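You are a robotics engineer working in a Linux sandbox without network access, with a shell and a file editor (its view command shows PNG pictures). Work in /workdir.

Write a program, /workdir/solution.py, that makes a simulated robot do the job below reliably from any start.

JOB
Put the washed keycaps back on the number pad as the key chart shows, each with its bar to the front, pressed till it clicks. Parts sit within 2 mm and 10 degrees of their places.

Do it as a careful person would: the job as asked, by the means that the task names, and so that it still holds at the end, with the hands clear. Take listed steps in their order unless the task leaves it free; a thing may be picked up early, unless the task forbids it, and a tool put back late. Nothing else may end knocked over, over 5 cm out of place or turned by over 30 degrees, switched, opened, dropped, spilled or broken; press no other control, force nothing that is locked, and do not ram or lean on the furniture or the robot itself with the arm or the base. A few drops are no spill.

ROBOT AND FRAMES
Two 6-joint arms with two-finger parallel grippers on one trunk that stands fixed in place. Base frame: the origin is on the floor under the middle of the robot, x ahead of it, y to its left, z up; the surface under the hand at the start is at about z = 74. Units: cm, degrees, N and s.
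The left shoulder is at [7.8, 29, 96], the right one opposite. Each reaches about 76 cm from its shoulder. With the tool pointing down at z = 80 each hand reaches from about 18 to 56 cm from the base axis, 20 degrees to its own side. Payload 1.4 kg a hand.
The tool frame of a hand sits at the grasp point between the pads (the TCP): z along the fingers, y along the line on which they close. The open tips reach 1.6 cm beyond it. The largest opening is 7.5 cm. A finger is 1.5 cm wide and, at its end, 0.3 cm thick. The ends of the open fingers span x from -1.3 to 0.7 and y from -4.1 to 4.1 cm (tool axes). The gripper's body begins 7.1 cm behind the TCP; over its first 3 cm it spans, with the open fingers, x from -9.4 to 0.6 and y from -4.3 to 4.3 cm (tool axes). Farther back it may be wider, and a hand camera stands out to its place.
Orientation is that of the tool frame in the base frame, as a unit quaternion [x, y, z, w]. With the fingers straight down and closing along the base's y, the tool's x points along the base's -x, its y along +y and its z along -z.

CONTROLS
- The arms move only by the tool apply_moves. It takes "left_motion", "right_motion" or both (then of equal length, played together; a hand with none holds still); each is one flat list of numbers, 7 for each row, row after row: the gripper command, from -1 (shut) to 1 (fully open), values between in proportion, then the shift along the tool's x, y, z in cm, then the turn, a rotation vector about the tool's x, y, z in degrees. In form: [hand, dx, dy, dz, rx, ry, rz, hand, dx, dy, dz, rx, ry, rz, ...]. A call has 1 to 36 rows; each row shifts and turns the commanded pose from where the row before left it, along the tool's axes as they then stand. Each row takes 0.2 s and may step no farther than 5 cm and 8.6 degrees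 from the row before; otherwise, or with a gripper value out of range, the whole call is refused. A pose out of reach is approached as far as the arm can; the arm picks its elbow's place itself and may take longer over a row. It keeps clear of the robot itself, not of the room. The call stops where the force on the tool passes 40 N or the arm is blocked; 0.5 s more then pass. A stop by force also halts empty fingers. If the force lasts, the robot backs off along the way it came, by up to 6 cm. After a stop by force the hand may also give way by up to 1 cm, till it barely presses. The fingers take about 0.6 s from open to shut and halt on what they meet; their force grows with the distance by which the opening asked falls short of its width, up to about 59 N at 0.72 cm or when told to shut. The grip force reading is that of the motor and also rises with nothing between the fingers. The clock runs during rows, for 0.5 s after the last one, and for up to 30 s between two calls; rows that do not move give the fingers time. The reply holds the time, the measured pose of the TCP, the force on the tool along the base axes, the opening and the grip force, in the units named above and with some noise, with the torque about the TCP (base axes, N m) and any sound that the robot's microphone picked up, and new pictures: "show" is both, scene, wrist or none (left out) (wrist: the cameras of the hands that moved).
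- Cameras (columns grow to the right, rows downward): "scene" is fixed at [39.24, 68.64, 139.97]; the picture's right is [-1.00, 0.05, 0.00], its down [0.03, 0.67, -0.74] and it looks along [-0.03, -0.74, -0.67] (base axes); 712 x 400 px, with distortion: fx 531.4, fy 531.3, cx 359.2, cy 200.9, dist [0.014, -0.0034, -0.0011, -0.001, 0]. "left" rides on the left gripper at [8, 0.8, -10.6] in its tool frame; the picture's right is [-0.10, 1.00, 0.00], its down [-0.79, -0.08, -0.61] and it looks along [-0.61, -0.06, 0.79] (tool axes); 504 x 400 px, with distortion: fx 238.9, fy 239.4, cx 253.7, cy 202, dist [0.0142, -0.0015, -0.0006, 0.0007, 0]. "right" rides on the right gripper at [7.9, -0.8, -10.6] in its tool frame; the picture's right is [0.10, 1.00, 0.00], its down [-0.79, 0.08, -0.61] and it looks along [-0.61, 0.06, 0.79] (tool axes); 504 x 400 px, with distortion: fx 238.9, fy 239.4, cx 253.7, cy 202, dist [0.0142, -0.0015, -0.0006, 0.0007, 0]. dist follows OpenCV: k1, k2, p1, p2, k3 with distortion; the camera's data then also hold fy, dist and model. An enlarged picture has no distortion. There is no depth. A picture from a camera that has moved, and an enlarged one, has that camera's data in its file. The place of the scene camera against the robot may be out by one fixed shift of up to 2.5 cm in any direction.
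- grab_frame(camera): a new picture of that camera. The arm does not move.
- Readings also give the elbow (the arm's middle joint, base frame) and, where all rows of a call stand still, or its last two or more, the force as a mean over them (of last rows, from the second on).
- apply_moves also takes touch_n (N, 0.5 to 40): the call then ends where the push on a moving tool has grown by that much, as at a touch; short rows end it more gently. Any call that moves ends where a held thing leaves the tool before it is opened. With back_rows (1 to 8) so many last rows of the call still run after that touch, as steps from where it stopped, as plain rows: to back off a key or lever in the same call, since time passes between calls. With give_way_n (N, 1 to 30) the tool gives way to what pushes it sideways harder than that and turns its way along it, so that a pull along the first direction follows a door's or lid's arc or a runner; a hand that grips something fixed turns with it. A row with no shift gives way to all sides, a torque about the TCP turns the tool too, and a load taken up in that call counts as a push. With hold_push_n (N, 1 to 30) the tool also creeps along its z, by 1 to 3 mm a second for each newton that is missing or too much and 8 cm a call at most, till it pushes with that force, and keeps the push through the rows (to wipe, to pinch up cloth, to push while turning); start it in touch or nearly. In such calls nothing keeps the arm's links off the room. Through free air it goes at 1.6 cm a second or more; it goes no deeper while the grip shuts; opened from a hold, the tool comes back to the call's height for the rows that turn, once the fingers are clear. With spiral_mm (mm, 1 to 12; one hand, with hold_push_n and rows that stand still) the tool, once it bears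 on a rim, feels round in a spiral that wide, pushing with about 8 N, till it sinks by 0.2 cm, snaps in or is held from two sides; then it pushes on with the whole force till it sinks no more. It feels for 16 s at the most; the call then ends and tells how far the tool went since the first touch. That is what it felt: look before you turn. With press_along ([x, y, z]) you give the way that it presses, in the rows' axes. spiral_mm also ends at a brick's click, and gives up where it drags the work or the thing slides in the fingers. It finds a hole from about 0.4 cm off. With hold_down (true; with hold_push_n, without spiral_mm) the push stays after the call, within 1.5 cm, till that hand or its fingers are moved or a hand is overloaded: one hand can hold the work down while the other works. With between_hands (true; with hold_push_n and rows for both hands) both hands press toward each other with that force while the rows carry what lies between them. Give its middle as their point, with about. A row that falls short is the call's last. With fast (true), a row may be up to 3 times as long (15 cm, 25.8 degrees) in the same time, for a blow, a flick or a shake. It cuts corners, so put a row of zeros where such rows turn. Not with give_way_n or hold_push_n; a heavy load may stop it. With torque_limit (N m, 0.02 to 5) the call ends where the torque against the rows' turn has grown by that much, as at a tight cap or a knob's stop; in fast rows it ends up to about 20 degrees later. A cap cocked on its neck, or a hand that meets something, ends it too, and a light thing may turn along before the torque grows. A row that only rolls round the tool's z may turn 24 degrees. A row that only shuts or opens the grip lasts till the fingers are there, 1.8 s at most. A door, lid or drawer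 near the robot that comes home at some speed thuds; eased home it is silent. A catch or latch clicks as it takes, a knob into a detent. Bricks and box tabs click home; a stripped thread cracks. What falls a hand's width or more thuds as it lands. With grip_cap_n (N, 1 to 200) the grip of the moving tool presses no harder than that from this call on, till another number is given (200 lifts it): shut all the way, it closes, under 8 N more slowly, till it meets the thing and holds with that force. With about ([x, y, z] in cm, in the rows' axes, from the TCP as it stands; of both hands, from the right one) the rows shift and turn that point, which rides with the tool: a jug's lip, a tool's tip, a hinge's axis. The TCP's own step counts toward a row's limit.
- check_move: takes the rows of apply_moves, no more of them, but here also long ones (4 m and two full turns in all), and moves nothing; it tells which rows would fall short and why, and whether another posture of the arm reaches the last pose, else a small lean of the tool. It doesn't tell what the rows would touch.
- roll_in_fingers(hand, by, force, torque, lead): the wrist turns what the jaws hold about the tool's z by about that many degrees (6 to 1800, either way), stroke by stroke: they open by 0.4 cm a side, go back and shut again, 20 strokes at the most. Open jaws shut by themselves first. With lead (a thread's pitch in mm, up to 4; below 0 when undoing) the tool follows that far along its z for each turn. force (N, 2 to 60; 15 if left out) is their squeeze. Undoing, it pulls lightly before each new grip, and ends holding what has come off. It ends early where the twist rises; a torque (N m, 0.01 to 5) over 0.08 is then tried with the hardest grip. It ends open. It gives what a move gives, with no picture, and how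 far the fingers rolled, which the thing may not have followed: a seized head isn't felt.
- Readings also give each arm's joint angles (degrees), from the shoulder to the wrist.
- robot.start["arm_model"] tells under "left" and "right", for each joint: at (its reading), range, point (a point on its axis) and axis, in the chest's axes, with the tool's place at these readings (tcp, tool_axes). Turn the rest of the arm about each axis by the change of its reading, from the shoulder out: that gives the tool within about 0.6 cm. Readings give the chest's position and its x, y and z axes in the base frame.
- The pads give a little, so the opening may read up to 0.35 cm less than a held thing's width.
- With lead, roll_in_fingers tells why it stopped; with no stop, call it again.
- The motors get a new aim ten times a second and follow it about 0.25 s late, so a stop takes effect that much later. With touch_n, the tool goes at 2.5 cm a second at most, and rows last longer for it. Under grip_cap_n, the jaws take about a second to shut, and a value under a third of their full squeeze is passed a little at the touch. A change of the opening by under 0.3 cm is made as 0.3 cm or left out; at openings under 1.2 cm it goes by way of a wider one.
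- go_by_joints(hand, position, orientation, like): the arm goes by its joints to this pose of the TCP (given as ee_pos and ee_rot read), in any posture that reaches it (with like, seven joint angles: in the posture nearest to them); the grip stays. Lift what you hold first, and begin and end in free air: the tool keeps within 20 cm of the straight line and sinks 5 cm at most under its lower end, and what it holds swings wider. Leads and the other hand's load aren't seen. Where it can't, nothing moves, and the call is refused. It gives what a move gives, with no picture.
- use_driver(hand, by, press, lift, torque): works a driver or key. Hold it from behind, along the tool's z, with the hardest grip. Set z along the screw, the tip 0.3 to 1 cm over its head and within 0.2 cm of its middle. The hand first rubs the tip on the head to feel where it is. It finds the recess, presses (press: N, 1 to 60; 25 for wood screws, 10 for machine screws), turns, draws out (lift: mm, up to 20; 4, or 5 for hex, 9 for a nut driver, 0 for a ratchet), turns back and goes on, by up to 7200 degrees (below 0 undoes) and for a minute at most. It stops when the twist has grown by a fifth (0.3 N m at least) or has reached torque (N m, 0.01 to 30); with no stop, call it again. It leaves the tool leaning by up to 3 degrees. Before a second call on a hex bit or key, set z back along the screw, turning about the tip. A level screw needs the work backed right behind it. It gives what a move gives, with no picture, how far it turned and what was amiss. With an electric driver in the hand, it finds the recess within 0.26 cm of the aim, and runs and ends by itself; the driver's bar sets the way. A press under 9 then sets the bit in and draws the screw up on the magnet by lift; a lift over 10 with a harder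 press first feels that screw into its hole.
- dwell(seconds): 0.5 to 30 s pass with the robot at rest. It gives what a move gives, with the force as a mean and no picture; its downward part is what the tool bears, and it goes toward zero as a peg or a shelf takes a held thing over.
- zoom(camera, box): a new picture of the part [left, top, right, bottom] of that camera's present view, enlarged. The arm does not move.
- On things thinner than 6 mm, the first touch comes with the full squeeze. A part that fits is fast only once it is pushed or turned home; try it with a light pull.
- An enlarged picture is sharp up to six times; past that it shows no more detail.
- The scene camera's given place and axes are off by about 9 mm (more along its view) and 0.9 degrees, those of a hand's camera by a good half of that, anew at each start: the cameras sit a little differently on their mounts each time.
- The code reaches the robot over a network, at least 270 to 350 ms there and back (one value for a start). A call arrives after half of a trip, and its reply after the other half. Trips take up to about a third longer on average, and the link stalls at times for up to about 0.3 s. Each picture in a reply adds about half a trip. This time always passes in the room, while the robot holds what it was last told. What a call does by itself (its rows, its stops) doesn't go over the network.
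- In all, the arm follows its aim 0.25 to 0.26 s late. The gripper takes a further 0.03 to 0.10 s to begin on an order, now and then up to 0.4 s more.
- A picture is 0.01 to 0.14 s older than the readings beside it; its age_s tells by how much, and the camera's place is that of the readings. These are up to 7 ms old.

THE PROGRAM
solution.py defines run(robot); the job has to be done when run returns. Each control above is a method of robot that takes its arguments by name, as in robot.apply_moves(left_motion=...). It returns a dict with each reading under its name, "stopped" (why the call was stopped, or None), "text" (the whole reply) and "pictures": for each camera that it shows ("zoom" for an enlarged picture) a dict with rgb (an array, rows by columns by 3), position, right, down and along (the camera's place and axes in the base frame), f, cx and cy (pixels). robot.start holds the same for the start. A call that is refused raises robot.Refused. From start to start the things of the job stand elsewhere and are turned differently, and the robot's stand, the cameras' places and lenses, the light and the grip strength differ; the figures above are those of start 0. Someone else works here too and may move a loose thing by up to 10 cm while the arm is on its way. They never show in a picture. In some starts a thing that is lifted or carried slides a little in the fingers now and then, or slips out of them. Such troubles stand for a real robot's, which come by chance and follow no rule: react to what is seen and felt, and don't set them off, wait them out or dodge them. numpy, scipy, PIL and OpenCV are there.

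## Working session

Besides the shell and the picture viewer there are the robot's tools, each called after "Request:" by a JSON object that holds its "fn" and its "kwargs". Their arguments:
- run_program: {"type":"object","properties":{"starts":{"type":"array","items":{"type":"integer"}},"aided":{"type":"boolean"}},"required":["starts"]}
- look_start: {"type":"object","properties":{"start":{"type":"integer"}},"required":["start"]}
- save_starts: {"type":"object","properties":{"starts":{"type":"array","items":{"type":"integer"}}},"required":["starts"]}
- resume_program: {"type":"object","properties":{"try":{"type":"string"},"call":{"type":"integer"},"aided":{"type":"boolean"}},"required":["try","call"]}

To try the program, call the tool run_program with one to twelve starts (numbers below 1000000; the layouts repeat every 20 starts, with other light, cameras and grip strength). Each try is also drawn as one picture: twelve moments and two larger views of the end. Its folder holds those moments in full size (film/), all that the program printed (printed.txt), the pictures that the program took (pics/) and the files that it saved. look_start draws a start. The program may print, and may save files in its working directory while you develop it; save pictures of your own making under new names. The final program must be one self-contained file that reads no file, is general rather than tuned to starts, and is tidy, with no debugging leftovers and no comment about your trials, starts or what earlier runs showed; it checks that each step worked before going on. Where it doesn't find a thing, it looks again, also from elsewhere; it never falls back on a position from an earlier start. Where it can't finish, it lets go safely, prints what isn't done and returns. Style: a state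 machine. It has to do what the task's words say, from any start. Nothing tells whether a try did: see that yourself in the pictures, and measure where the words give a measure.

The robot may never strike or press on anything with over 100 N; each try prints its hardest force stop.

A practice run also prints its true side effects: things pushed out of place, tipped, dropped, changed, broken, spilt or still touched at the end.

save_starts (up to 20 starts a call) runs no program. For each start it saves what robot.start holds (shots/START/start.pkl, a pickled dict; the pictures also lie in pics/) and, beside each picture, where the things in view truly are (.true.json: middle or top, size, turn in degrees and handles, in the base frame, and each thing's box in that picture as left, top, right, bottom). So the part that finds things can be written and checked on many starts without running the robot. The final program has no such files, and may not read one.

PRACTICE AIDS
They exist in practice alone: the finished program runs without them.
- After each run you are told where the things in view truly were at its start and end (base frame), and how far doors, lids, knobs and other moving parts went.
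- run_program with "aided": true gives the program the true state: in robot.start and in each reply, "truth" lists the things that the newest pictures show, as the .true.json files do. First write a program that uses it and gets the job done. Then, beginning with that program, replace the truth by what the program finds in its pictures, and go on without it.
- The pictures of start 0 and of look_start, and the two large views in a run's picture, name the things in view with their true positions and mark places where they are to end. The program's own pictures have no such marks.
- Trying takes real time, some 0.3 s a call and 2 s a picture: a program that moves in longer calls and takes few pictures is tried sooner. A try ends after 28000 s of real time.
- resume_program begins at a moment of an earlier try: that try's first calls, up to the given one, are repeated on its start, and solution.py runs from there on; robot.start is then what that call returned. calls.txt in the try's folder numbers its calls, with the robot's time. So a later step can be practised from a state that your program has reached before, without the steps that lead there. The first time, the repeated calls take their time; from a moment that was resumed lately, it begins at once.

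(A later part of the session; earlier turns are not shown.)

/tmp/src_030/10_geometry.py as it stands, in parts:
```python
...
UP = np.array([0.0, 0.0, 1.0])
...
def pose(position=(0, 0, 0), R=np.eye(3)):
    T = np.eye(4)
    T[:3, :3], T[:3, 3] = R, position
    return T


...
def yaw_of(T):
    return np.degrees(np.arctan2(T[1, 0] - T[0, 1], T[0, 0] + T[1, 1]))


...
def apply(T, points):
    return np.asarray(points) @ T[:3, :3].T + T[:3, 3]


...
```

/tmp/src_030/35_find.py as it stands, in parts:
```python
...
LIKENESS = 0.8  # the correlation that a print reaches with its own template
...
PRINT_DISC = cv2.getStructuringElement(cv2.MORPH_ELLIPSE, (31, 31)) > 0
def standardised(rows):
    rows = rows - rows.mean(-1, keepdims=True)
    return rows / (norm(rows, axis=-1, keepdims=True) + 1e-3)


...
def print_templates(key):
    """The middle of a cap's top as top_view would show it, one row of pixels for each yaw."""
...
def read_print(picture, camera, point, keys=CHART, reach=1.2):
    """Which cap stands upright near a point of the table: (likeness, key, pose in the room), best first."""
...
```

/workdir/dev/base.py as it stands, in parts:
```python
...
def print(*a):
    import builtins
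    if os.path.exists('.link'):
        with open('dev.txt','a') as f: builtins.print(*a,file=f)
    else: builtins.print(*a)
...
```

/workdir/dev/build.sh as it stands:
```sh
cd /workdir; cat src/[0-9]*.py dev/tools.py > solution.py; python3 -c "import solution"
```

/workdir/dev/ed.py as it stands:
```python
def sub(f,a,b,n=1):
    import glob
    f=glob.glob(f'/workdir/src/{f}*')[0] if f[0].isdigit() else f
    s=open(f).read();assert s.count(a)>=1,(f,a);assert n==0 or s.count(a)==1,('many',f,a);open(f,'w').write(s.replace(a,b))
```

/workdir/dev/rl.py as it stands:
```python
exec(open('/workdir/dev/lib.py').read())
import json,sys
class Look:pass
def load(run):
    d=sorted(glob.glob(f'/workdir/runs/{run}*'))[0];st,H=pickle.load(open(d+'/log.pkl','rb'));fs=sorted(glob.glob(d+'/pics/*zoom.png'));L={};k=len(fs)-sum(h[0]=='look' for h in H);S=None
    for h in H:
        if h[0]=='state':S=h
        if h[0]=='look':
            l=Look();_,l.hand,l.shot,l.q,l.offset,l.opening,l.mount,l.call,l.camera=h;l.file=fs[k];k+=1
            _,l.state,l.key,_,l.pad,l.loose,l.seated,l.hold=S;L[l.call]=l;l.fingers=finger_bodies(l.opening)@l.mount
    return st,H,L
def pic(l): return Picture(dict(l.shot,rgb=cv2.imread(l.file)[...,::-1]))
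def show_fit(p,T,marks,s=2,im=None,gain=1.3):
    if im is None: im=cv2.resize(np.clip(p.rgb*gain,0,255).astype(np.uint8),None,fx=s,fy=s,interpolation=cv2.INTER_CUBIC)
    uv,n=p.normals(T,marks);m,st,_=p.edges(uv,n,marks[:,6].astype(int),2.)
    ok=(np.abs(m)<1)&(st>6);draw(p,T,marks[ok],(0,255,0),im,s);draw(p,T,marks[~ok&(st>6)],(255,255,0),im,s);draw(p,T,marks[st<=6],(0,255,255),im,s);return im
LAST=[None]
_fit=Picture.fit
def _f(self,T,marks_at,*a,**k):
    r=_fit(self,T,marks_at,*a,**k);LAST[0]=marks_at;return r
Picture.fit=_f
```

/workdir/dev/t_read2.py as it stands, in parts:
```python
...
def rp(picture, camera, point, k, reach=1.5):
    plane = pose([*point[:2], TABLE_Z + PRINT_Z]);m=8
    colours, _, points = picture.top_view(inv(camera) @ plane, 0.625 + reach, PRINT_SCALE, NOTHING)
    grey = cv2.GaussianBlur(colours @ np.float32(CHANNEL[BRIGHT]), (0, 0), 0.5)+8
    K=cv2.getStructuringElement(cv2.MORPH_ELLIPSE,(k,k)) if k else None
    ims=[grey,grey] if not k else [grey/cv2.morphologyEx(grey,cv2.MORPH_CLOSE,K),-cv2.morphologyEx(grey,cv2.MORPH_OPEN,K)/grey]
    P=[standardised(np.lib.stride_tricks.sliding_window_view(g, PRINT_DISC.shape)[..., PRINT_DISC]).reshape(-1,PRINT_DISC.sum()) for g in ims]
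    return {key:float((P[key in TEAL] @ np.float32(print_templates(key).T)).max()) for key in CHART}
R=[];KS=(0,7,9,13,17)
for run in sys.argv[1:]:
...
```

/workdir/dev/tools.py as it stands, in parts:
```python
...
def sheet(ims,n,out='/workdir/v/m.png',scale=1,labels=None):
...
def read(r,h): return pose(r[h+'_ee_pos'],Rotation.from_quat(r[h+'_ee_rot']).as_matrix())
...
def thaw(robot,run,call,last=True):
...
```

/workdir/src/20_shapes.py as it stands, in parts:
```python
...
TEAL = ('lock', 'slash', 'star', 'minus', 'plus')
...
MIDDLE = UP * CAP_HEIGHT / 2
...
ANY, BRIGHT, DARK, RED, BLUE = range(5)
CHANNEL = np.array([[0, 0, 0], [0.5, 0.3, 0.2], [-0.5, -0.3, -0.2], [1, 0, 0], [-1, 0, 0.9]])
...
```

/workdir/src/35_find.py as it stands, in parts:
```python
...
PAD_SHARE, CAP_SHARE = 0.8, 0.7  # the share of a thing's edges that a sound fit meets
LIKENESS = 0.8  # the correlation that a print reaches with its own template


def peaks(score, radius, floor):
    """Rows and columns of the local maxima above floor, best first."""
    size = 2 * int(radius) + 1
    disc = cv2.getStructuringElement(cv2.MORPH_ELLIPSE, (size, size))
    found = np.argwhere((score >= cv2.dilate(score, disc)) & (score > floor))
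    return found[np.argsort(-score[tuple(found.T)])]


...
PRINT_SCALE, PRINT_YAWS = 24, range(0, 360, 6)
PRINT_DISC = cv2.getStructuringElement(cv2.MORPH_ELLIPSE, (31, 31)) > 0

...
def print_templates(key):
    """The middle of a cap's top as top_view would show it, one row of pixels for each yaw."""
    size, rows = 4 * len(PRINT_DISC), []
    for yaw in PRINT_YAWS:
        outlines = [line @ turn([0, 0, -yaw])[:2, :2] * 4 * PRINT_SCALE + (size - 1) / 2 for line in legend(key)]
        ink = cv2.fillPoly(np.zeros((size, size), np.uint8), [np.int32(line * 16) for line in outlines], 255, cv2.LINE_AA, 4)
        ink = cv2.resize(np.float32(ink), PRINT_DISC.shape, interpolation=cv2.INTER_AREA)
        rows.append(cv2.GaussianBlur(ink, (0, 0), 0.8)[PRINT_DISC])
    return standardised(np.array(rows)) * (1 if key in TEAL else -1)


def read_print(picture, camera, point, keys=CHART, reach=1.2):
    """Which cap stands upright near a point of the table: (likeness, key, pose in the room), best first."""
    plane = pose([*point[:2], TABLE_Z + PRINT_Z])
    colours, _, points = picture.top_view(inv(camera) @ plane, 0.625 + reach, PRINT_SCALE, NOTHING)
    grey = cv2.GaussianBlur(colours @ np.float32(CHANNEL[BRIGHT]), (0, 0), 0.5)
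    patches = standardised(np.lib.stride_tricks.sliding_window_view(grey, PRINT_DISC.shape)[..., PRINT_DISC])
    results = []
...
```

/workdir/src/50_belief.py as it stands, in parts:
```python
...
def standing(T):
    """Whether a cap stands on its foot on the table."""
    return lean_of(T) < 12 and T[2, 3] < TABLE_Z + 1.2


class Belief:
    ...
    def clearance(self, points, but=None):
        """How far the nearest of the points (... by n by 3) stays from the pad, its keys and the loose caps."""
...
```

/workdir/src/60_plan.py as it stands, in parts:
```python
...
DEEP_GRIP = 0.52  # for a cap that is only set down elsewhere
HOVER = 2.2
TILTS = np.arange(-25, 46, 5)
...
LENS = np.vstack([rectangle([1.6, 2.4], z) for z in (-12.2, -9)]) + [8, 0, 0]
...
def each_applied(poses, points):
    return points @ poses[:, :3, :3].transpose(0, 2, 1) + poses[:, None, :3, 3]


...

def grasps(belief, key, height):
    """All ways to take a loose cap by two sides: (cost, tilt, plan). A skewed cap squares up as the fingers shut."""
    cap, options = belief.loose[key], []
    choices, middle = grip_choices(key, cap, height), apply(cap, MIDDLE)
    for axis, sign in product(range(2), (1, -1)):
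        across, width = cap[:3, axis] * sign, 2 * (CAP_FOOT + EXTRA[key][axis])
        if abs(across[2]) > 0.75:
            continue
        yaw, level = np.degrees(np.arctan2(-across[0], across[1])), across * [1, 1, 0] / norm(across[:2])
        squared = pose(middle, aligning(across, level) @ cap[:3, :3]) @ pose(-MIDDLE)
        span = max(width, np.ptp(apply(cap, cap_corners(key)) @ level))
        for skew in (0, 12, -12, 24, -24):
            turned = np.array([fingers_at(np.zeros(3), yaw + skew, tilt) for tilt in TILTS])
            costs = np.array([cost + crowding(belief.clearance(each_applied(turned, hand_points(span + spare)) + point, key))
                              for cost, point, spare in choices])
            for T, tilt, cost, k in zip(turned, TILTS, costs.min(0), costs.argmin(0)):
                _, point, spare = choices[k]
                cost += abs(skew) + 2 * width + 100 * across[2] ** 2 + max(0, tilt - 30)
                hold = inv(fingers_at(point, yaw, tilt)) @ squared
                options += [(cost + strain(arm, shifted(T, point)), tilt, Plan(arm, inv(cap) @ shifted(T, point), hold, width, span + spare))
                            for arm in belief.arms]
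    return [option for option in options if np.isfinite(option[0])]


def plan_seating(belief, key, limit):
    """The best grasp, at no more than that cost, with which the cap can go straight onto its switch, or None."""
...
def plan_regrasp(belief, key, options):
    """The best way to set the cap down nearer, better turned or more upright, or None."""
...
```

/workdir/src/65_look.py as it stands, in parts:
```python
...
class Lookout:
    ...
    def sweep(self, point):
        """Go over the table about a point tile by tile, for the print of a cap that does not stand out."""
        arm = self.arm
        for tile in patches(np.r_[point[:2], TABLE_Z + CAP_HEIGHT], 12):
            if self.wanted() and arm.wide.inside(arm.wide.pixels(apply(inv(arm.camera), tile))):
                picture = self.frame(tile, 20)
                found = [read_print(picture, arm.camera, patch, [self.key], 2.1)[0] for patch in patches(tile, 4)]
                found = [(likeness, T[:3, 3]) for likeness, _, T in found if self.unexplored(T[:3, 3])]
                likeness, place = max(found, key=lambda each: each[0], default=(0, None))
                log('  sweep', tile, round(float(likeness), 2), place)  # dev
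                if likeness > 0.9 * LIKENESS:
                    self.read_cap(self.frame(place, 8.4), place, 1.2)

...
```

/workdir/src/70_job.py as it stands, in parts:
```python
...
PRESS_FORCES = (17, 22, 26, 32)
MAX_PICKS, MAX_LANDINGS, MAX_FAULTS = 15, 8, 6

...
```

```bash
cd /workdir && cat > /tmp/e.py <<'EOF'
exec(open('/workdir/dev/ed.py').read())
sub('35',"LIKENESS = 0.8  #","LIKENESS = 0.83  #")
sub('35','''    grey = cv2.GaussianBlur(colours @ np.float32(CHANNEL[BRIGHT]), (0, 0), 0.5)
    patches = standardised(np.lib.stride_tricks.sliding_window_view(grey, PRINT_DISC.shape)[..., PRINT_DISC])
    results = []
    for key in keys:
        likeness = (patches.reshape(-1, patches.shape[2]) @ print_templates(key).T).reshape(*patches.shape[:2], -1)
''','''    grey = cv2.GaussianBlur(colours @ np.float32(CHANNEL[BRIGHT]), (0, 0), 0.5) + 8
    windows = {light: ink_windows(grey, light) for light in {key in TEAL for key in keys}}
    results = []
    for key in keys:
        rows = windows[key in TEAL]
        likeness = (rows.reshape(-1, rows.shape[2]) @ print_templates(key).T).reshape(*rows.shape[:2], -1)
''')
sub('35','''    return standardised(np.array(rows)) * (1 if key in TEAL else -1)
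''','''    return standardised(np.array(rows))


def ink_windows(grey, light):
    """The disc round each pixel, as light or dark strokes against the plastic beside them, in sun or shade."""
    plastic = cv2.morphologyEx(grey, cv2.MORPH_OPEN if light else cv2.MORPH_CLOSE, disc(6))
    ink = -plastic / grey if light else -grey / plastic
    return standardised(np.lib.stride_tricks.sliding_window_view(ink, PRINT_DISC.shape)[..., PRINT_DISC])
''')
sub('35','''def peaks(score, radius, floor):
    """Rows and columns of the local maxima above floor, best first."""
    size = 2 * int(radius) + 1
    disc = cv2.getStructuringElement(cv2.MORPH_ELLIPSE, (size, size))
    found = np.argwhere((score >= cv2.dilate(score, disc)) & (score > floor))
''','''def disc(radius):
    return cv2.getStructuringElement(cv2.MORPH_ELLIPSE, (2 * int(radius) + 1,) * 2)


def peaks(score, radius, floor):
    """Rows and columns of the local maxima above floor, best first."""
    found = np.argwhere((score >= cv2.dilate(score, disc(radius))) & (score > floor))
''')
sub('35','''PRINT_DISC = cv2.getStructuringElement(cv2.MORPH_ELLIPSE, (31, 31)) > 0''','''PRINT_DISC = disc(15) > 0''')
sub('65','0.9 * LIKENESS','0.93 * LIKENESS')
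sub('60','''def grasps(belief, key, height):''','''def blindness(belief, key, tools):
    """The cost, for each tool pose, of something standing between the camera and the cap."""
    cap = apply(belief.loose[key], MIDDLE) + 0.3 * UP
    eyes = each_applied(tools, LENS.mean(0, keepdims=True)) + UP * HOVER
    return 70 * (belief.clearance(cap + (eyes - cap) * np.linspace(0.1, 0.7, 14)[:, None], key) < 0)


def grasps(belief, key, height):''')
sub('60','''            for T, tilt, cost, k in zip(turned, TILTS, costs.min(0), costs.argmin(0)):''','''            costs += blindness(belief, key, pose(choices[0][1]) @ turned)
            for T, tilt, cost, k in zip(turned, TILTS, costs.min(0), costs.argmin(0)):''')
sub('70','MAX_PICKS, MAX_LANDINGS, MAX_FAULTS = 15,','MAX_PICKS, MAX_LANDINGS, MAX_FAULTS = 20,')
EOF
python3 /tmp/e.py && bash dev/build.sh && cat dev/lib.py && cat dev/t_plan2.py && sed -n '/^640 /,/^724 /p' runs/040_start52*/dev.txt | head -150
```

```text
import glob as _g
for _f in sorted(_g.glob('/workdir/src/[0-9]*.py'))+['/workdir/dev/tools.py']: exec(compile(open(_f).read(),_f,'exec'))
exec(open('/workdir/dev/lib.py').read())
import json,sys
def truths(s):
    th={}
    for f in glob.glob(f'/workdir/shots/{s%20}/pics/*.true.json'):
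        for t in json.load(open(f))['things']: th[t['name'].split()[0]]=t
    return th
log=lambda *a:None
class R:pass
def setup(s):
    r=R();r.start=pickle.load(open(f'/workdir/shots/{s}/start.pkl','rb'));A=[Arm(r,h) for h in('left','right')];b=Belief(A);th=truths(s)
    p=th.pop('number');b.pad=flat_pose(*p['centre'][:2],PAD_Z,p['yaw'])
    b.loose={k:flat_pose(*t['centre'][:2],74,t['yaw']) for k,t in th.items()}
    return b
def fall(k,C):
    l=lean_of(C)
    if l<54:return flat_pose(*C[:2,3],74,yaw_of(C))
    n=np.array([UP] if l>123 else CAP_SIDES)@C[:3,:3].T
    C=pose(apply(C,MIDDLE),aligning(n[n[:,2].argmin()],-UP)@C[:3,:3])@pose(-MIDDLE)
    return shifted(C,UP*(74-lowest(k,C)))
tl=lambda T:round(np.degrees(np.arcsin(-T[2,0])))
def solve(b,k):
    txt=f'{k}:'
    for n in range(7):
        o=grasps(b,k);pl=plan_seating(b,k,o,70+30*max(0,n-1))
        if pl is None: pl=plan_regrasp(b,k,o)
        if pl is None: txt+='NONE';break
        T=b.loose[k]@pl.reach
        txt+=f"{pl.arm.hand[0]}{tl(T)}"
        if pl.goal is None:break
        C=pl.goal@pl.hold;b.loose[k]=fall(k,C);txt+=f'>{tl(pl.goal)}({lean_of(C):.0f}) ' if lean_of(C)>1 else '>'
    del b.loose[k];return txt
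if sys.argv[1]=='a':
  for s in range(0,20,2):
    b=setup(s);t=time.time()
    print(s,' '.join(solve(b,k) for k in sorted(b.loose,key=lambda k:-b.seat(k)[0,3])),round(time.time()-t,1))
else:
  rng=np.random.default_rng(int(sys.argv[2]))
  for s in range(24):
    b=setup(s%20);k=rng.choice(list(b.loose));t=time.time()
    while True:
        C=fall(k,pose([rng.uniform(30,62),rng.uniform(-20,30),75],Rotation.random(random_state=rng.integers(1e6)).as_matrix()))
        if b.clearance(apply(C,cap_corners(k)),k)>0:break
    b.loose[k]=C;print(C[:2,3].round(),round(lean_of(C)),round(b.clearance(apply(C,cap_corners(k)),k),1),solve(b,k),round(time.time()-t,1))
640 INSERT dot 1658
  held [ 0.   -0.01 -0.12  0.25  0.23 -0.16] 1.0 1.37
  pad 0.98
    pad miss [-0.05 -0.11  0.02  0.17 -0.23 -0.07] offset [-1.76 -0.72  1.22 -1.58  0.8   1.7 ]
  grip 0.84 [-0.    0.07] 58
    landed [-0.16  0.08 -0.14  0.05  0.09 -0.04] [-1  1  1 -1 -1 -1] [-0.01 -0.1  -0.01]
642 INSERT dot 1663
  held [ 0.01 -0.05 -0.12 -1.04 -0.87 -0.14] 1.0 1.37
  pad 0.99
    pad miss [-0.03  0.11  0.02  0.08 -0.11  0.73] offset [-1.71 -0.77  1.29 -1.59  0.84  1.63]
  grip 0.82 [0.  0.1] 59
  INSERT [ 0.05 -0.03  1.63 -1.17 -1.03  0.59]
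643 PRESS dot 1664
   TEXT 644 ['heard: snap']
  PRESS 22 True
644 RELEASE dot 1667
645 FREE dot 1668
  rose 2.0
645 CHOOSE dot 1668
  seating cost 38.6
645 APPROACH zero 1669
  plan right tilt 30  0 [ 51.03 -19.49  74.  ]
  read zero 0.94 nine 0.86
    capmiss [-0.01 -0.15] False
    cap zero [ 51.16 -19.39  73.97] -108 miss [ 0.23 -0.78 -0.7 ]
649 GRASP zero 1674
    landed [-0.06  0.03  0.15  0.13 -0.01 -0.07] [-1  1  1 -1 -1 -1] [-0.15 -0.08 -0.1 ]
  follow 1.0
    capmiss [-0.09  0.19] False
    cap zero [ 51.2  -19.58  74.  ] -108 miss [-0.01 -0.88 -0.29]
  at grasp [-0.14  0.19 -0.16]
    landed [ 0.11  0.14  0.1  -0.17 -0.07  0.06] [-1  1  1 -1 -1 -1] [-0.06  0.06 -0.15]
  follow 1.0
    capmiss [-0.04 -0.04] False
    cap zero [ 51.21 -19.48  73.99] -108 miss [ 0.01 -0.89 -0.13]
  at grasp [ 0.02 -0.05 -0.17]
    landed [-0.04  0.07  0.12 -0.09  0.1   0.1 ] [-1  1  1 -1 -1 -1] [-0.07 -0.01 -0.1 ]
  follow 1.0
    capmiss [-0.02  0.04] False
    cap zero [ 51.21 -19.55  73.99] -108 miss [ 0.02 -0.8  -0.17]
  at grasp [ 0.02  0.1  -0.11]
  shut 1.51
656 CARRY zero 1681
  grip 0.72 [-0.28  0.  ] 39
657 INSERT zero 1685
  held [0.12 0.   0.14 0.11 0.65 0.16] 1.0 1.51
  pad 0.95
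    pad miss [-0.04 -0.5  -0.29 -0.42 -0.34  0.25] offset [-1.45  1.13 -1.43  4.64 -0.84  1.59]
  grip 0.58 [-0.41  0.  ] 35
    landed [-0.14  0.17 -0.05 -0.03 -0.14 -0.21] [-1  1  1 -1 -1 -1] [ 0.15 -0.14 -0.14]
659 INSERT zero 1690
  held [0.17 0.   0.15 0.03 1.34 0.04] 1.0 1.51
  pad 0.93
    pad miss [-0.15  0.15  0.1   0.14 -0.41  0.72] offset [-1.29  1.06 -1.42  4.56 -0.89  1.49]
  grip 0.57 [-0.47 -0.  ] 33
  INSERT [-0.02  0.04  1.61  0.62  0.55  0.4 ]
660 PRESS zero 1691
   TEXT 662 ['heard: snap', 'stopped in row 12 (right hand): the arm was blocked; the commanded pose is now the measured one']
  PRESS 26 True
663 RELEASE zero 1701
664 FREE zero 1702
  rose 1.62
664 CHOOSE zero 1702
  seating cost 125.0
  regrasp cost 158.3
664 APPROACH eight 1703
  plan left tilt 40 regrasp 103 [45.45  2.38 74.93]
  read minus 0.76 dot 0.67
  fallen -2 (array([45.86,  3.34, 76.27]), 1)
668 LOST eight 1710
668 SEARCH eight 1710
  pad 0.99
    pad miss [-0.03 -0.04 -0.07  0.09  0.14 -0.04] offset [-1.48 -0.71  1.29 -1.59  0.8   1.92]
  read dot 0.58 lock 0.41
  fallen 8 (array([ 46.11, -11.63,  74.83]), 48)
  read dot 0.64 star 0.54
  fallen 20 (array([65.78, -3.01, 75.31]), 30)
  fallen 52 (array([45.67,  3.08, 74.93]), 102)
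  fallen 10 (array([43.41,  4.44, 76.06]), 102)
  fallen 9 (array([48.81,  4.85, 76.68]), 101)
  fallen 2 (array([47.1 ,  8.29, 78.04]), 98)
  fallen 2 (array([43.02, 10.42, 77.15]), 102)
  fallen 0 
  fallen -1 (array([47.72, -3.31, 74.86]), 101)
  fallen 8 (array([38.62,  1.14, 74.46]), 102)
  fallen -3 (array([47.87, -3.69, 74.56]), 102)
  read slash 0.64 dot 0.61
  fallen 62 (array([45.72,  3.1 , 74.88]), 103)
675 SEARCH eight 1742
675 CHOOSE eight 1742
  seating cost 125.0
  regrasp cost 168.8
675 APPROACH eight 1743
  plan left tilt 45 regrasp 103 [45.6   2.6  74.93]
  read dot 0.74 one 0.69
  fallen 15 (array([44.75,  3.54, 74.41]), 17)
677 LOST eight 1748
677 SEARCH eight 1748
  pad 0.99
    pad miss [ 0.02 -0.04  0.01  0.02  0.01  0.03] offset [-1.49 -0.71  1.28 -1.6   0.8   1.93]
  read dot 0.57 slash 0.42
  fallen 9 (array([ 45.83, -11.95,  74.76]), 49)
  read dot 0.64 star 0.55
  fallen 21 (array([65.73, -2.35, 75.19]), 31)
  read eight 0.65 dot 0.64
  fallen 21 (array([ 58.31, -18.98,  74.44]), 149)
  fallen 53 (array([45.68,  3.1 , 74.81]), 102)
  fallen 18 (array([42.73,  3.91, 75.55]), 54)
  fallen 8 (array([49.28,  5.01, 75.91]), 101)
  fallen 17 (array([46.6 ,  8.82, 76.08]), 1)
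  fallen 1 (array([41.24,  6.08, 75.84]), 120)
  fallen -5 (array([48.53,  8.72, 76.51]), 179)
  fallen -2 (array([46.15, -0.31, 75.1 ]), 129)
  fallen 8 (array([38.92,  1.2 , 74.55]), 102)
  fallen -16 (array([47.9, -3.4, 74.1]), 0)
  read slash 0.63 minus 0.61
  fallen 62 (array([45.7 ,  3.1 , 74.82]), 103)
685 SEARCH eight 1783
685 CHOOSE eight 1783
  seating cost 125.0
  regrasp cost 174.9
685 APPROACH eight 1783
  plan left tilt 45 regrasp 103 [45.59  2.6  74.93]
  read one 0.67 nine 0.64
  fallen 11 (array([43.99,  3.54, 74.21]), 172)
687 LOST eight 1788
687 SEARCH eight 1788
  pad 0.99
    pad miss [ 0.02 -0.    0.    0.05  0.04 -0.03] offset [-1.48 -0.71  1.27 -1.6   0.8   1.95]
  read slash 0.74 minus 0.66
  fallen -1 (array([47.12, -3.68, 74.63]), 127)
  read dot 0.57 slash 0.42
  fallen 7 (array([ 46.29, -11.17,  74.62]), 123)
  read dot 0.64 star 0.54
  fallen 21 (array([65.67, -3.04, 75.17]), 150)
  read eight 0.67 nine 0.65
  fallen 21 (array([ 57.74, -19.27,  74.87]), 149)
  read eight 0.69 nine 0.68
  fallen 10 (array([74.2 , -9.11, 75.14]), 112)
  fallen 52 (array([45.64,  3.1 , 74.87]), 102)
  fallen 27 (array([42.81,  3.84, 75.87]), 0)
  fallen 10 (array([48.18,  5.11, 75.83]), 100)
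  fallen 17 (array([46.54,  8.8 , 76.15]), 1)
  fallen 4 (array([42.65,  5.7 , 75.86]), 0)
  fallen -5 (array([48.41,  8.59, 76.93]), 102)
  fallen 2 (array([47.28, -3.5 , 75.16]), 85)
  fallen 8 (array([39.06,  1.25, 74.59]), 102)
  fallen -2 (array([47.84, -3.59, 74.5 ]), 102)
  read slash 0.63 dot 0.61
  fallen 61 (array([45.69,  3.1 , 74.83]), 103)
```

```bash
cd /workdir && cat > /tmp/t.py <<'EOF'
exec(open('/workdir/dev/rl.py').read())
class R: 
    class Refused(Exception):pass
for call in (664,675,685):
    r=R();r.start=None
    j,s=thaw(r,'040_start52',call);b=j.belief
    t=time.time();pl=plan_regrasp(b,'eight',grasps(b,'eight',DEEP_GRIP));T=b.loose['eight']@pl.reach
    print(call,s,pl.arm.hand,np.degrees(np.arcsin(-T[2,0])).round(),T[:3,3],yaw_of(T@pose(R=np.diag([-1,1,-1.]))).round(),time.time()-t,b.pad[:2,3],yaw_of(b.pad))
    print(sorted([(round(c),t,p.arm.hand) for c,t,p in grasps(b,'eight',DEEP_GRIP)])[:12])
EOF
python3 /tmp/t.py; sed -n '/^697 APPROACH/,/^724 /p' runs/040_start52*/dev.txt | cut -c1-130 | head -70
```

```text
  regrasp cost 158.3
664 State.APPROACH left 40.0 [45.87  3.38 76.05] -116.0 0.490375280380249 [48.47  9.57] -93.06263401497172
[(43, np.int64(0), 'left'), (43, np.int64(5), 'left'), (43, np.int64(10), 'left'), (43, np.int64(15), 'left'), (43, np.int64(15), 'right'), (43, np.int64(20), 'left'), (43, np.int64(20), 'right'), (43, np.int64(25), 'left'), (43, np.int64(25), 'right'), (43, np.int64(30), 'left'), (43, np.int64(30), 'right'), (45, np.int64(-5), 'left')]
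  regrasp cost 178.1
675 State.APPROACH left -20.0 [45.74  3.21 75.94] 77.0 0.4060235023498535 [48.45  9.59] -93.03643148406562
[(43, np.int64(0), 'left'), (43, np.int64(5), 'left'), (43, np.int64(10), 'left'), (43, np.int64(15), 'left'), (43, np.int64(20), 'left'), (43, np.int64(20), 'right'), (43, np.int64(25), 'left'), (43, np.int64(25), 'right'), (43, np.int64(30), 'left'), (43, np.int64(30), 'right'), (46, np.int64(-5), 'left'), (48, np.int64(35), 'right')]
  regrasp cost 176.8
685 State.APPROACH left -20.0 [45.73  3.21 75.94] 77.0 0.4049687385559082 [48.45  9.6 ] -93.0639730655413
[(43, np.int64(0), 'left'), (43, np.int64(5), 'left'), (43, np.int64(10), 'left'), (43, np.int64(15), 'left'), (43, np.int64(20), 'left'), (43, np.int64(20), 'right'), (43, np.int64(25), 'left'), (43, np.int64(25), 'right'), (43, np.int64(30), 'left'), (43, np.int64(30), 'right'), (46, np.int64(-5), 'left'), (48, np.int64(35), 'right')]
697 APPROACH eight 1828
  plan left tilt -20 regrasp 103 [45.58  2.6  74.93]
  read one 0.62 two 0.62
  fallen 60 (array([45.85,  3.12, 74.7 ]), 103)
699 GRASP eight 1833
    landed [-0.05 -1.47 -0.09  1.02 -0.33 -0.09] [-1  1  1 -1 -1 -1] [ 0.11 -0.18  1.23]
  at grasp [ 0.12 -0.19  1.22]
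    landed [ 0.1  -1.41 -0.17  1.03 -0.47  0.04] [-1  1  1 -1 -1 -1] [ 0.18 -0.11  1.24]
  at grasp [ 0.19 -0.12  1.24]
    landed [-0.06 -1.44 -0.12  0.73 -0.48 -0.14] [-1  1  1 -1 -1 -1] [ 0.21 -0.27  1.25]
  at grasp [ 0.22 -0.28  1.25]
    landed [ 0.18 -1.45 -0.23  1.28 -0.78  0.13] [-1  1  1 -1 -1 -1] [ 0.13 -0.12  1.34]
  at grasp [ 0.14 -0.13  1.34]
  shut 1.69
704 CARRY eight 1847
705 SET_DOWN eight 1851
    landed [-0.37 -0.6   0.23  0.11  0.12 -0.13] [-1  1  1 -1 -1 -1] [-0.09 -0.2   0.32]
706 RELEASE eight 1854
707 CHOOSE eight 1855
  seating cost 15.6
707 APPROACH eight 1855
  plan left tilt 10  0 [36.08  7.08 74.  ]
  read dot 0.64 eight 0.62
  fallen 68 (array([36.87,  7.83, 74.33]), 1)
  read dot 0.64 eight 0.62
    capmiss [-0.48 -7.39] False
    cap eight [36.86  7.83 73.8 ] -133 miss [0.2  0.66 0.05]
  !Replan 2 [ 0.79  0.75 -0.2 ]
709 CHOOSE eight 1861
  seating cost 0.0
  regrasp cost 4.7
709 APPROACH eight 1861
  plan left tilt 0 regrasp 0 [36.86  7.83 74.  ]
  read eight 0.75 one 0.7
  fallen 25 (array([35.01,  6.86, 74.52]), 1)
  read dot 0.62 lock 0.43
    capmiss [1.86 0.96] False
    cap eight [35.06  6.84 74.03] 47 miss [ 0.   -0.83 -0.71]
  !Replan 0 [-1.8  -0.99  0.03]
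711 CHOOSE eight 1867
  seating cost 0.0
  regrasp cost 4.7
711 APPROACH eight 1867
  plan right tilt 0 regrasp 0 [35.06  6.84 74.  ]
  read seven 0.62 dot 0.61
  fallen 29 (array([36.97,  7.7 , 75.01]), 102)
  !Replan 102 [1.92 0.87 0.48]
715 CHOOSE eight 1876
715 LOST seven 1876
715 SEARCH seven 1876
  read dot 0.66 star 0.5
  fallen 8 (array([ 38.58, -13.92,  74.59]), 60)
  read dot 0.55 plus 0.42
  fallen 8 (array([38.37, -7.36, 74.66]), 118)
  read slash 0.51 dot 0.5
  fallen 3 (array([46.37, -4.16, 74.8 ]), 101)
  read dot 0.64 star 0.55
  fallen 20 (array([66.72, -3.06, 74.67]), 145)
  read slash 0.59 star 0.54
  fallen 7 (array([32.64, -4.85, 74.94]), 105)
  sweep [37.   -2.4  75.06] 0.84 [40.02  2.25 74.  ]
  read seven 0.84 two 0.7
    capmiss [-40.18  -2.29] False
    cap seven [40.09  2.42 73.91] -80 miss [0.25 0.85 3.13]
724 SEARCH seven 1894
```

```bash
cd /workdir && cat > /tmp/e.py <<'EOF'
exec(open('/workdir/dev/ed.py').read())
sub('60',"    cap = apply(belief.loose[key], MIDDLE) + 0.3 * UP\n","    cap = apply(belief.loose[key], MIDDLE) + UP * (0.3 if standing(belief.loose[key]) else -0.3)\n")
sub('60',"key) < 0)\n","key) < 0.1)\n")
sub('/workdir/dev/t_plan2.py','''o=grasps(b,k);pl=plan_seating(b,k,o,70+30*max(0,n-1))
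        if pl is None: pl=plan_regrasp(b,k,o)''','''pl=plan_seating(b,k,85+40*max(0,n-1))
        if pl is None: pl=plan_regrasp(b,k,grasps(b,k,DEEP_GRIP))''')
sub('/workdir/dev/t_plan2.py',"if sys.argv[1]=='a':\n  for s in range(0,20,2):","if len(sys.argv)>2 and sys.argv[1]=='a':blindness=lambda b,k,t:0\nif sys.argv[1]=='a':\n  for s in range(0,20):")
EOF
python3 /tmp/e.py && python3 /tmp/t.py; (python3 dev/t_plan2.py a > /tmp/a1.txt & python3 dev/t_plan2.py a off > /tmp/a0.txt; wait); python3 - <<'EOF'
for a,b in zip(open('/tmp/a0.txt'),open('/tmp/a1.txt')):
    A,B=a.split()[:-1],b.split()[:-1];print(A[0],[(x,y) for x,y in zip(A,B) if x!=y],a.split()[-1],b.split()[-1],'NONE' in b)
EOF
```

```text
  regrasp cost 165.6
664 State.APPROACH left -25.0 [45.62  3.06 76.15] 76.0 0.4170520305633545 [48.47  9.57] -93.06263401497172
[(43, np.int64(0), 'left'), (43, np.int64(5), 'left'), (43, np.int64(10), 'left'), (43, np.int64(15), 'left'), (43, np.int64(15), 'right'), (43, np.int64(20), 'left'), (43, np.int64(20), 'right'), (43, np.int64(25), 'left'), (43, np.int64(25), 'right'), (43, np.int64(30), 'left'), (43, np.int64(30), 'right'), (45, np.int64(-5), 'left')]
  regrasp cost 178.1
675 State.APPROACH left -20.0 [45.74  3.21 75.94] 77.0 0.4249742031097412 [48.45  9.59] -93.03643148406562
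[(43, np.int64(0), 'left'), (43, np.int64(5), 'left'), (43, np.int64(10), 'left'), (43, np.int64(15), 'left'), (43, np.int64(20), 'left'), (43, np.int64(20), 'right'), (43, np.int64(25), 'left'), (43, np.int64(25), 'right'), (43, np.int64(30), 'right'), (46, np.int64(-5), 'left'), (48, np.int64(35), 'right'), (50, np.int64(15), 'right')]
  regrasp cost 176.8
685 State.APPROACH left -20.0 [45.73  3.21 75.94] 77.0 0.42305684089660645 [48.45  9.6 ] -93.0639730655413
[(43, np.int64(0), 'left'), (43, np.int64(5), 'left'), (43, np.int64(10), 'left'), (43, np.int64(15), 'left'), (43, np.int64(20), 'left'), (43, np.int64(20), 'right'), (43, np.int64(25), 'left'), (43, np.int64(25), 'right'), (43, np.int64(30), 'right'), (46, np.int64(-5), 'left'), (48, np.int64(35), 'right'), (50, np.int64(15), 'right')]
0 [] 4.5 4.9 False
1 [] 4.5 5.0 False
2 [] 4.8 5.2 False
3 [] 5.6 6.8 False
4 [] 4.9 5.9 False
5 [] 6.5 7.7 False
6 [] 6.4 7.9 False
7 [] 5.9 6.6 False
8 [] 6.5 6.6 False
9 [] 7.8 8.3 False
10 [] 5.5 4.8 False
11 [] 5.5 6.1 False
12 [] 4.3 5.1 False
13 [] 4.5 5.0 False
14 [] 4.4 5.3 False
15 [] 5.2 6.0 False
16 [] 6.1 7.4 False
17 [] 6.9 8.2 False
18 [] 9.4 9.2 False
19 [] 5.8 5.8 False
```

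```bash
cd /workdir && bash dev/build.sh && cat > /tmp/t.py <<'EOF'
exec(open('/workdir/dev/rl.py').read())
for run in sys.argv[1:]:
    st,H,L=load(run);S=[h for h in H if h[0]=='state'];out=[];t=time.time()
    for c,l in L.items():
        if l.shot['f']<600 or l.state not in('APPROACH',):continue
        if l.key not in l.loose or not standing(l.loose[l.key]):continue
        p=pic(l);r=read_print(p,l.camera,l.loose[l.key][:3,3],reach=1.5)
        out.append(f"{l.key}:{r[0][0]:.2f}" if r[0][1]==l.key else f"!{c}{l.key}/{r[0][1]}:{r[0][0]:.2f}")
    print(run,' '.join(out),round((time.time()-t)/len(out),2))
EOF
python3 /tmp/t.py 040_start52 038_start607 036_start16
```

```text
040_start52 minus:0.97 minus:0.97 !130star/minus:0.73 star:0.96 star:0.97 slash:0.93 slash:0.95 slash:0.94 lock:0.95 lock:0.97 lock:0.97 lock:0.97 nine:0.96 !261eight/one:0.65 eight:0.94 eight:0.90 eight:0.96 eight:0.97 plus:0.96 plus:0.95 six:0.95 five:0.96 five:0.97 four:0.95 four:0.95 four:0.94 three:0.94 three:0.95 three:0.93 three:0.93 three:0.96 two:0.97 two:0.97 one:0.95 enter:0.90 dot:0.92 dot:0.94 zero:0.94 eight:0.93 eight:0.94 !715eight/dot:0.75 seven:0.95 seven:0.95 0.1
038_start607 minus:0.97 star:0.89 star:0.98 star:0.93 !71star/slash:0.72 star:0.97 slash:0.97 !108lock/dot:0.68 lock:0.94 nine:0.97 !146eight/seven:0.68 eight:0.96 seven:0.93 plus:0.96 !183six/dot:0.74 six:0.96 five:0.96 !216four/dot:0.65 !221four/seven:0.71 four:0.97 !250three/dot:0.65 three:0.96 two:0.95 two:0.96 !281one/dot:0.73 one:0.97 one:0.96 enter:0.90 enter:0.91 dot:0.95 dot:0.94 zero:0.95 zero:0.96 0.09
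036_start16 minus:0.95 star:0.93 slash:0.98 lock:0.97 nine:0.97 eight:0.96 eight:0.95 seven:0.96 seven:0.97 six:0.96 six:0.95 five:0.95 five:0.97 !213four/dot:0.73 four:0.97 four:0.96 three:0.92 !251one/three:0.71 one:0.95 enter:0.95 enter:0.89 dot:0.95 dot:0.96 zero:0.96 plus:0.97 0.08
```

```bash
cd /workdir && python3 dev/summ.py 038_start607 | cut -c1-200; cat > /tmp/t.py <<'EOF'
exec(open('/workdir/dev/rl.py').read())
st,H,L=load('038_start607');ims=[pic(L[c]).rgb for c in (71,108,146,183,216,221,250,281)]
sheet(ims,4,scale=0.7,labels=(71,108,146,183,216,221,250,281))
EOF
python3 /tmp/t.py
```

```text
== 038_start607
45 minus l10 g(0.27,-0.13) g(0.11,-0.12) h0.10 I(0.02,0.07,1.57) P22
59 star l30 !Replan 2 [ 0.9   1.49 -0.02]
61 star l30 g(0.37,-0.02) !Missed 0.0
67 star l30 !Replan 24 [ 0.96  0.22 -0.  ]
69 star l30 <LOST@71> S S
74 star l30 g(0.26,-0.20) g(0.24,0.23) g(0.15,-0.15) g(0.17,0.02) h-0.04 I(0.11,0.04,1.68) P22
91 slash r20 g(0.22,-0.37) g(0.11,-0.12) h0.15 I(0.01,-0.04,1.63) P22
106 lock r30 f69 !Replan 3 [ 1.02  2.21 -0.  ]
108 lock r30 g(0.26,0.08) h-0.11 I(0.07,-0.31,1.81) I(-0.22,0.42,1.81) I(-0.09,0.02,1.57) P22
123 nine l10 g(0.22,-0.17) g(0.20,-0.20) g(0.19,-0.16) g(0.14,-0.09) h0.10 I(-0.22,-0.29,1.84) I(0.00,0.00,1.60) P22
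144 eight l20 f60 !Replan 4 [-0.34  2.49 -0.03]
146 eight l25 g(0.37,0.14) h-0.13 I(-0.01,0.06,1.59) P22
157 seven l20 g(0.22,-0.06) h0.08 I(0.04,0.03,1.63) P22
168 plus l5 g(0.09,-0.13) h0.14 I(0.03,0.06,1.59) P22
179 six r30 <LOST@183> S f33 f24 f51 f50 f28 S
190 six r30 g(0.16,0.06) h-0.06 I(-0.09,0.01,1.63) P22
201 five r30 g(0.05,-0.05) h0.07 I(-0.03,0.01,1.62) P22
212 four l25 <LOST@216> S S
219 four l20 <LOST@221> S f22 f22 f55 f37 f24 f18 f57 S
229 four l25 g(0.10,-0.24) g(0.11,-0.16) g(0.18,0.25) g(0.10,-0.15) g(0.09,-0.11) h-0.13 I(0.03,-0.01,1.62) P22
248 three l20 <LOST@250> S S
253 three l20 g(0.19,-0.01) h0.04 I(0.02,0.03,1.60) P22
264 two l25 !Replan 3 [0.83 1.4  0.02]
266 two l25 g(0.26,-0.05) h0.10 I(0.03,0.05,1.60) P22
277 one r45R f18 <LOST@281> S S
284 one l35R g(0.19,-0.57) g(0.06,-0.18)
296 one l15 g(0.21,0.07) h-0.08 I(0.01,0.05,1.61) P22
307 enter l5 !Replan 2 [-0.85  1.24  0.02]
309 enter l5 g(0.08,-0.23) g(0.06,-0.01) h0.03 I(0.02,-0.01,1.60) P22
322 dot l5 !Replan 1 [-0.93  1.24 -0.02]
324 dot l5 g(0.13,-0.14) g(0.06,-0.04) h0.04 I(0.03,0.01,1.61) P22
337 zero r25R g(0.21,0.00)
347 zero l5 g(0.13,0.04) h-0.12 I(0.01,0.04,1.59) P22 END 363 642
```

View /workdir/v/m.png

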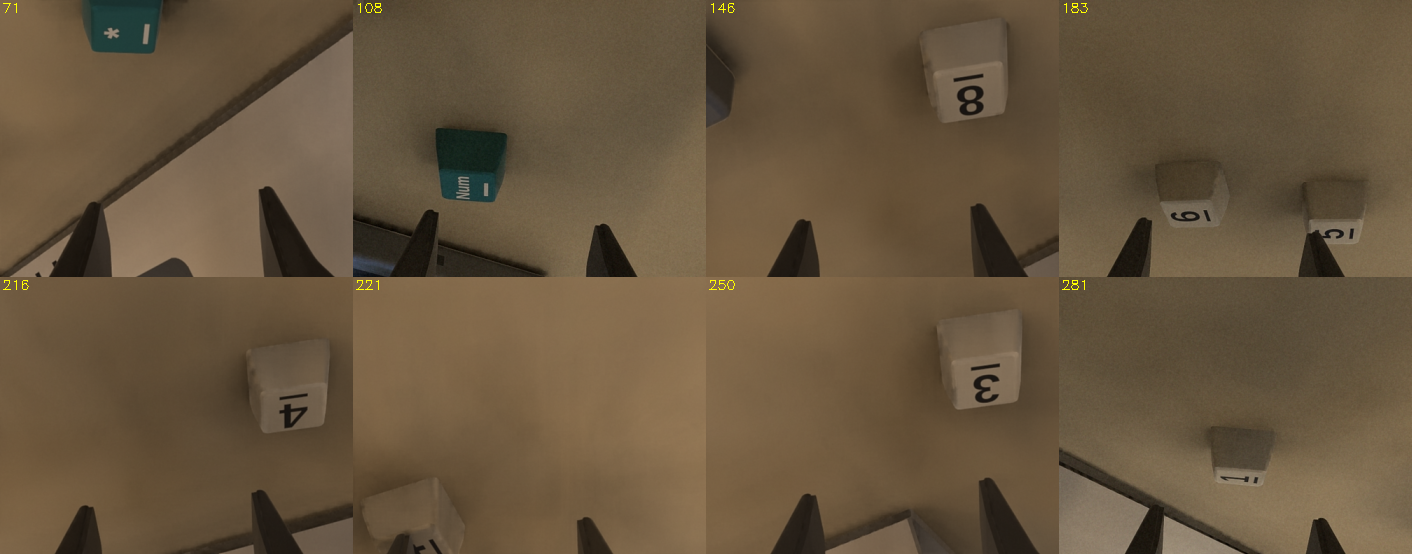

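```bash
cd /workdir && cat > dev/final.sh <<'EOF'
cd /workdir; cat src/[0-9]*.py | grep -v '# dev$' > solution.py; python3 -c "import solution"
EOF
bash dev/final.sh; wc solution.py; awk 'length>120{print FILENAME":"FNR": "length}' solution.py; python3 -m pyflakes solution.py 2>&1 | head; python3 - <<'EOF'
import ast,re
s=open('/workdir/solution.py').read();t=ast.parse(s)
names=set()
for n in ast.walk(t):
    if isinstance(n,(ast.FunctionDef,ast.ClassDef)):names.add(n.name)
    if isinstance(n,ast.Name) and isinstance(n.ctx,ast.Store):names.add(n.id)
    if isinstance(n,ast.Attribute) and isinstance(n.ctx,ast.Store):names.add(n.attr)
    if isinstance(n,ast.alias):names.add(n.asname or n.name)
    if isinstance(n,ast.arg):names.add(n.arg)
print([n for n in names if len(re.findall(r'\b'+n+r'\b',s))<2])
for f in ast.walk(t):
    if isinstance(f,ast.FunctionDef):
        st={n.id for n in ast.walk(f) if isinstance(n,ast.Name) and isinstance(n.ctx,ast.Store)}|{a.arg for a in f.args.args}
        ld={n.id for n in ast.walk(f) if isinstance(n,ast.Name) and isinstance(n.ctx,ast.Load)}
        u=st-ld-{'_','self'}
        if u:print(f.name,u)
EOF
awk 'length>120' solution.py; grep -n '#' solution.py | grep -v -- '-----' | cut -c1-170
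```

```text
 1813 13051 94877 solution.py
solution.py:244: 125
solution.py:268: 124
solution.py:269: 138
solution.py:275: 131
solution.py:425: 121
solution.py:443: 127
solution.py:624: 125
solution.py:1099: 121
solution.py:1133: 121
solution.py:1179: 126
solution.py:1203: 125
solution.py:1210: 141
solution.py:1248: 124
solution.py:1385: 121
solution.py:1446: 128
solution.py:1560: 123
solution.py:1661: 121
python3.13: No module named pyflakes
['set_down', 'choose', 'find_pad', 'insert', 'recover', 'on_plane', 'finish', 'approach', 'put_aside', 'carry', 'inspect', 'release']
        for line, face in (([foot[k], foot[k - 3]], -UP), ([top[k], top[k - 3]], UP), ([foot[k], top[k]], CAP_SIDES[k - 1])):
PAD_CORNERS = np.vstack([rounded(PAD_HALF, 0.19, 0), rounded(PAD_HALF, 0.19, 1.09), rounded(PAD_HALF - 0.136, 0.05, 1.226)])
PAD_MARKS = np.vstack([edge_marks(line, ANY, 0.15) for line in (*np.split(PAD_CORNERS, 3), *np.stack(np.split(PAD_CORNERS, 3), 1)[1::4])])
SWITCH_BODIES = np.array([frustum(0.76, PLATE_Z - 0.1, 0.58, SLIDER_Z - 0.03), frustum(0.25, SLIDER_Z - 0.1, 0.25, STEM_Z - 0.01)])
        return at[best] + 0.5 * fine, np.where(rating.max(1) > 0, top, 0), np.tanh(3 * (inner - outer) / (inner + outer))
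            score += np.clip(contrast(slope, np.array([kind])), -0.25, 0.25).reshape(score.shape) * (0.5 if kind == ANY else 1)
        ink = cv2.fillPoly(np.zeros((size, size), np.uint8), [np.int32(line * 16) for line in outlines], 255, cv2.LINE_AA, 4)
        boxes += [(T @ pose(MIDDLE), [*CAP_FOOT + EXTRA[key], MIDDLE[2]]) for key, T in self.loose.items() if key != but]
# reach: the tool's pose over the cap as it lies; hold: the cap's pose in the tool; goal: the tool's pose to set it down.
        points = [(60 / (heights.max() - z), np.r_[middle[:2], z]) for z in np.arange(floor + 0.3, heights.max() - 0.3, 0.22)]
            costs = np.array([cost + crowding(belief.clearance(each_applied(turned, hand_points(span + spare)) + point, key))
                options += [(cost + strain(arm, shifted(T, point)), tilt, Plan(arm, inv(cap) @ shifted(T, point), hold, width, span + spare))
    effort = np.repeat([cost for cost, _ in spots], len(turns)) + crowding(belief.clearance(each_applied(goals, LENS), key))
        """Look closely at a point. Gives the name of the cap there, its pose as seen, and whether its print was read."""
            T, share, _ = fit_cap(picture, self.key, inv(arm.mount) @ arm.hold, arm.fingers(), [0.4, 0.4, 0.4, 8, 8, 5], search)
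        return astride and (-0.13 < miss[2] < 0.17 if exact else -0.3 < miss[2] < 0.2 + 0.15 * (not standing(self.target)))
        if angle_between(seen, cap) > 20 or norm(apply(seen, MIDDLE) - middle) > 1.5 or (plan.goal is None and not read):
139:# The key chart: column and row (from the back) of each cap's middle.
154:RIM_Z, REST_Z, SEAT_Z = 1.85, 1.616, 1.5  # a cap's foot: on top of its stem, slipped over it, pressed home
278:# Outlines of the printed symbols (ink on the left), as x y pairs in steps of 0.04 mm.
519:    while last < best[1] < 0.92:  # the rows of switches look alike, so try the neighbouring ones
528:PAD_SHARE, CAP_SHARE = 0.8, 0.7  # the share of a thing's edges that a sound fit meets
529:LIKENESS = 0.83  # the correlation that a print reaches with its own template
655:FALLEN_RATING = 24  # the support that a fallen cap's edges reach in a fair view
789:STIFFNESS = np.radians([80, 80, 80, 10, 10, 10])  # N m for each degree that a joint is off its aim
790:FLEX = 1.1  # the links bend too
791:FRICTION = np.array([0.28, 1.0, 0.6, 0.55, 0.5, 0.45])  # degrees by which a moving joint trails its aim
808:        self.hold = None  # the pose of a held cap in the tool
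809:        self.shunned = []  # tool poses at which something went wrong
1002:        self.loose = {}  # poses in the room
1003:        self.seated = {}  # poses in the pad's frame
1004:        self.places = {key: np.zeros(2) for key in CHART}  # where each cap was last seen standing
1125:GRIP_HEIGHT = 0.72  # of the fingertips over a cap's foot: low enough to hold, high enough to fit between keys
1126:DEEP_GRIP = 0.52  # for a cap that is only set down elsewhere
1131:TIPS, POKE = rectangle([0.54, 0.9], 1.55), np.array([0.5, 0, 1.57])  # corners of the tips on a cap, and shut
1133:# reach: the tool's pose over the cap as it lies; hold: the cap's pose in the tool; goal: the tool's pose to set it down.
1289:NEAR, FAR = 22, 29  # distances from which the table is viewed
1575:    # ---- states
1673:            arm.lag = lag  # something is in the way, so these landings tell nothing about the joints
1675:        taper = plan.width - arm.opening  # a cap narrows upward, so this tells how high it is gripped
```

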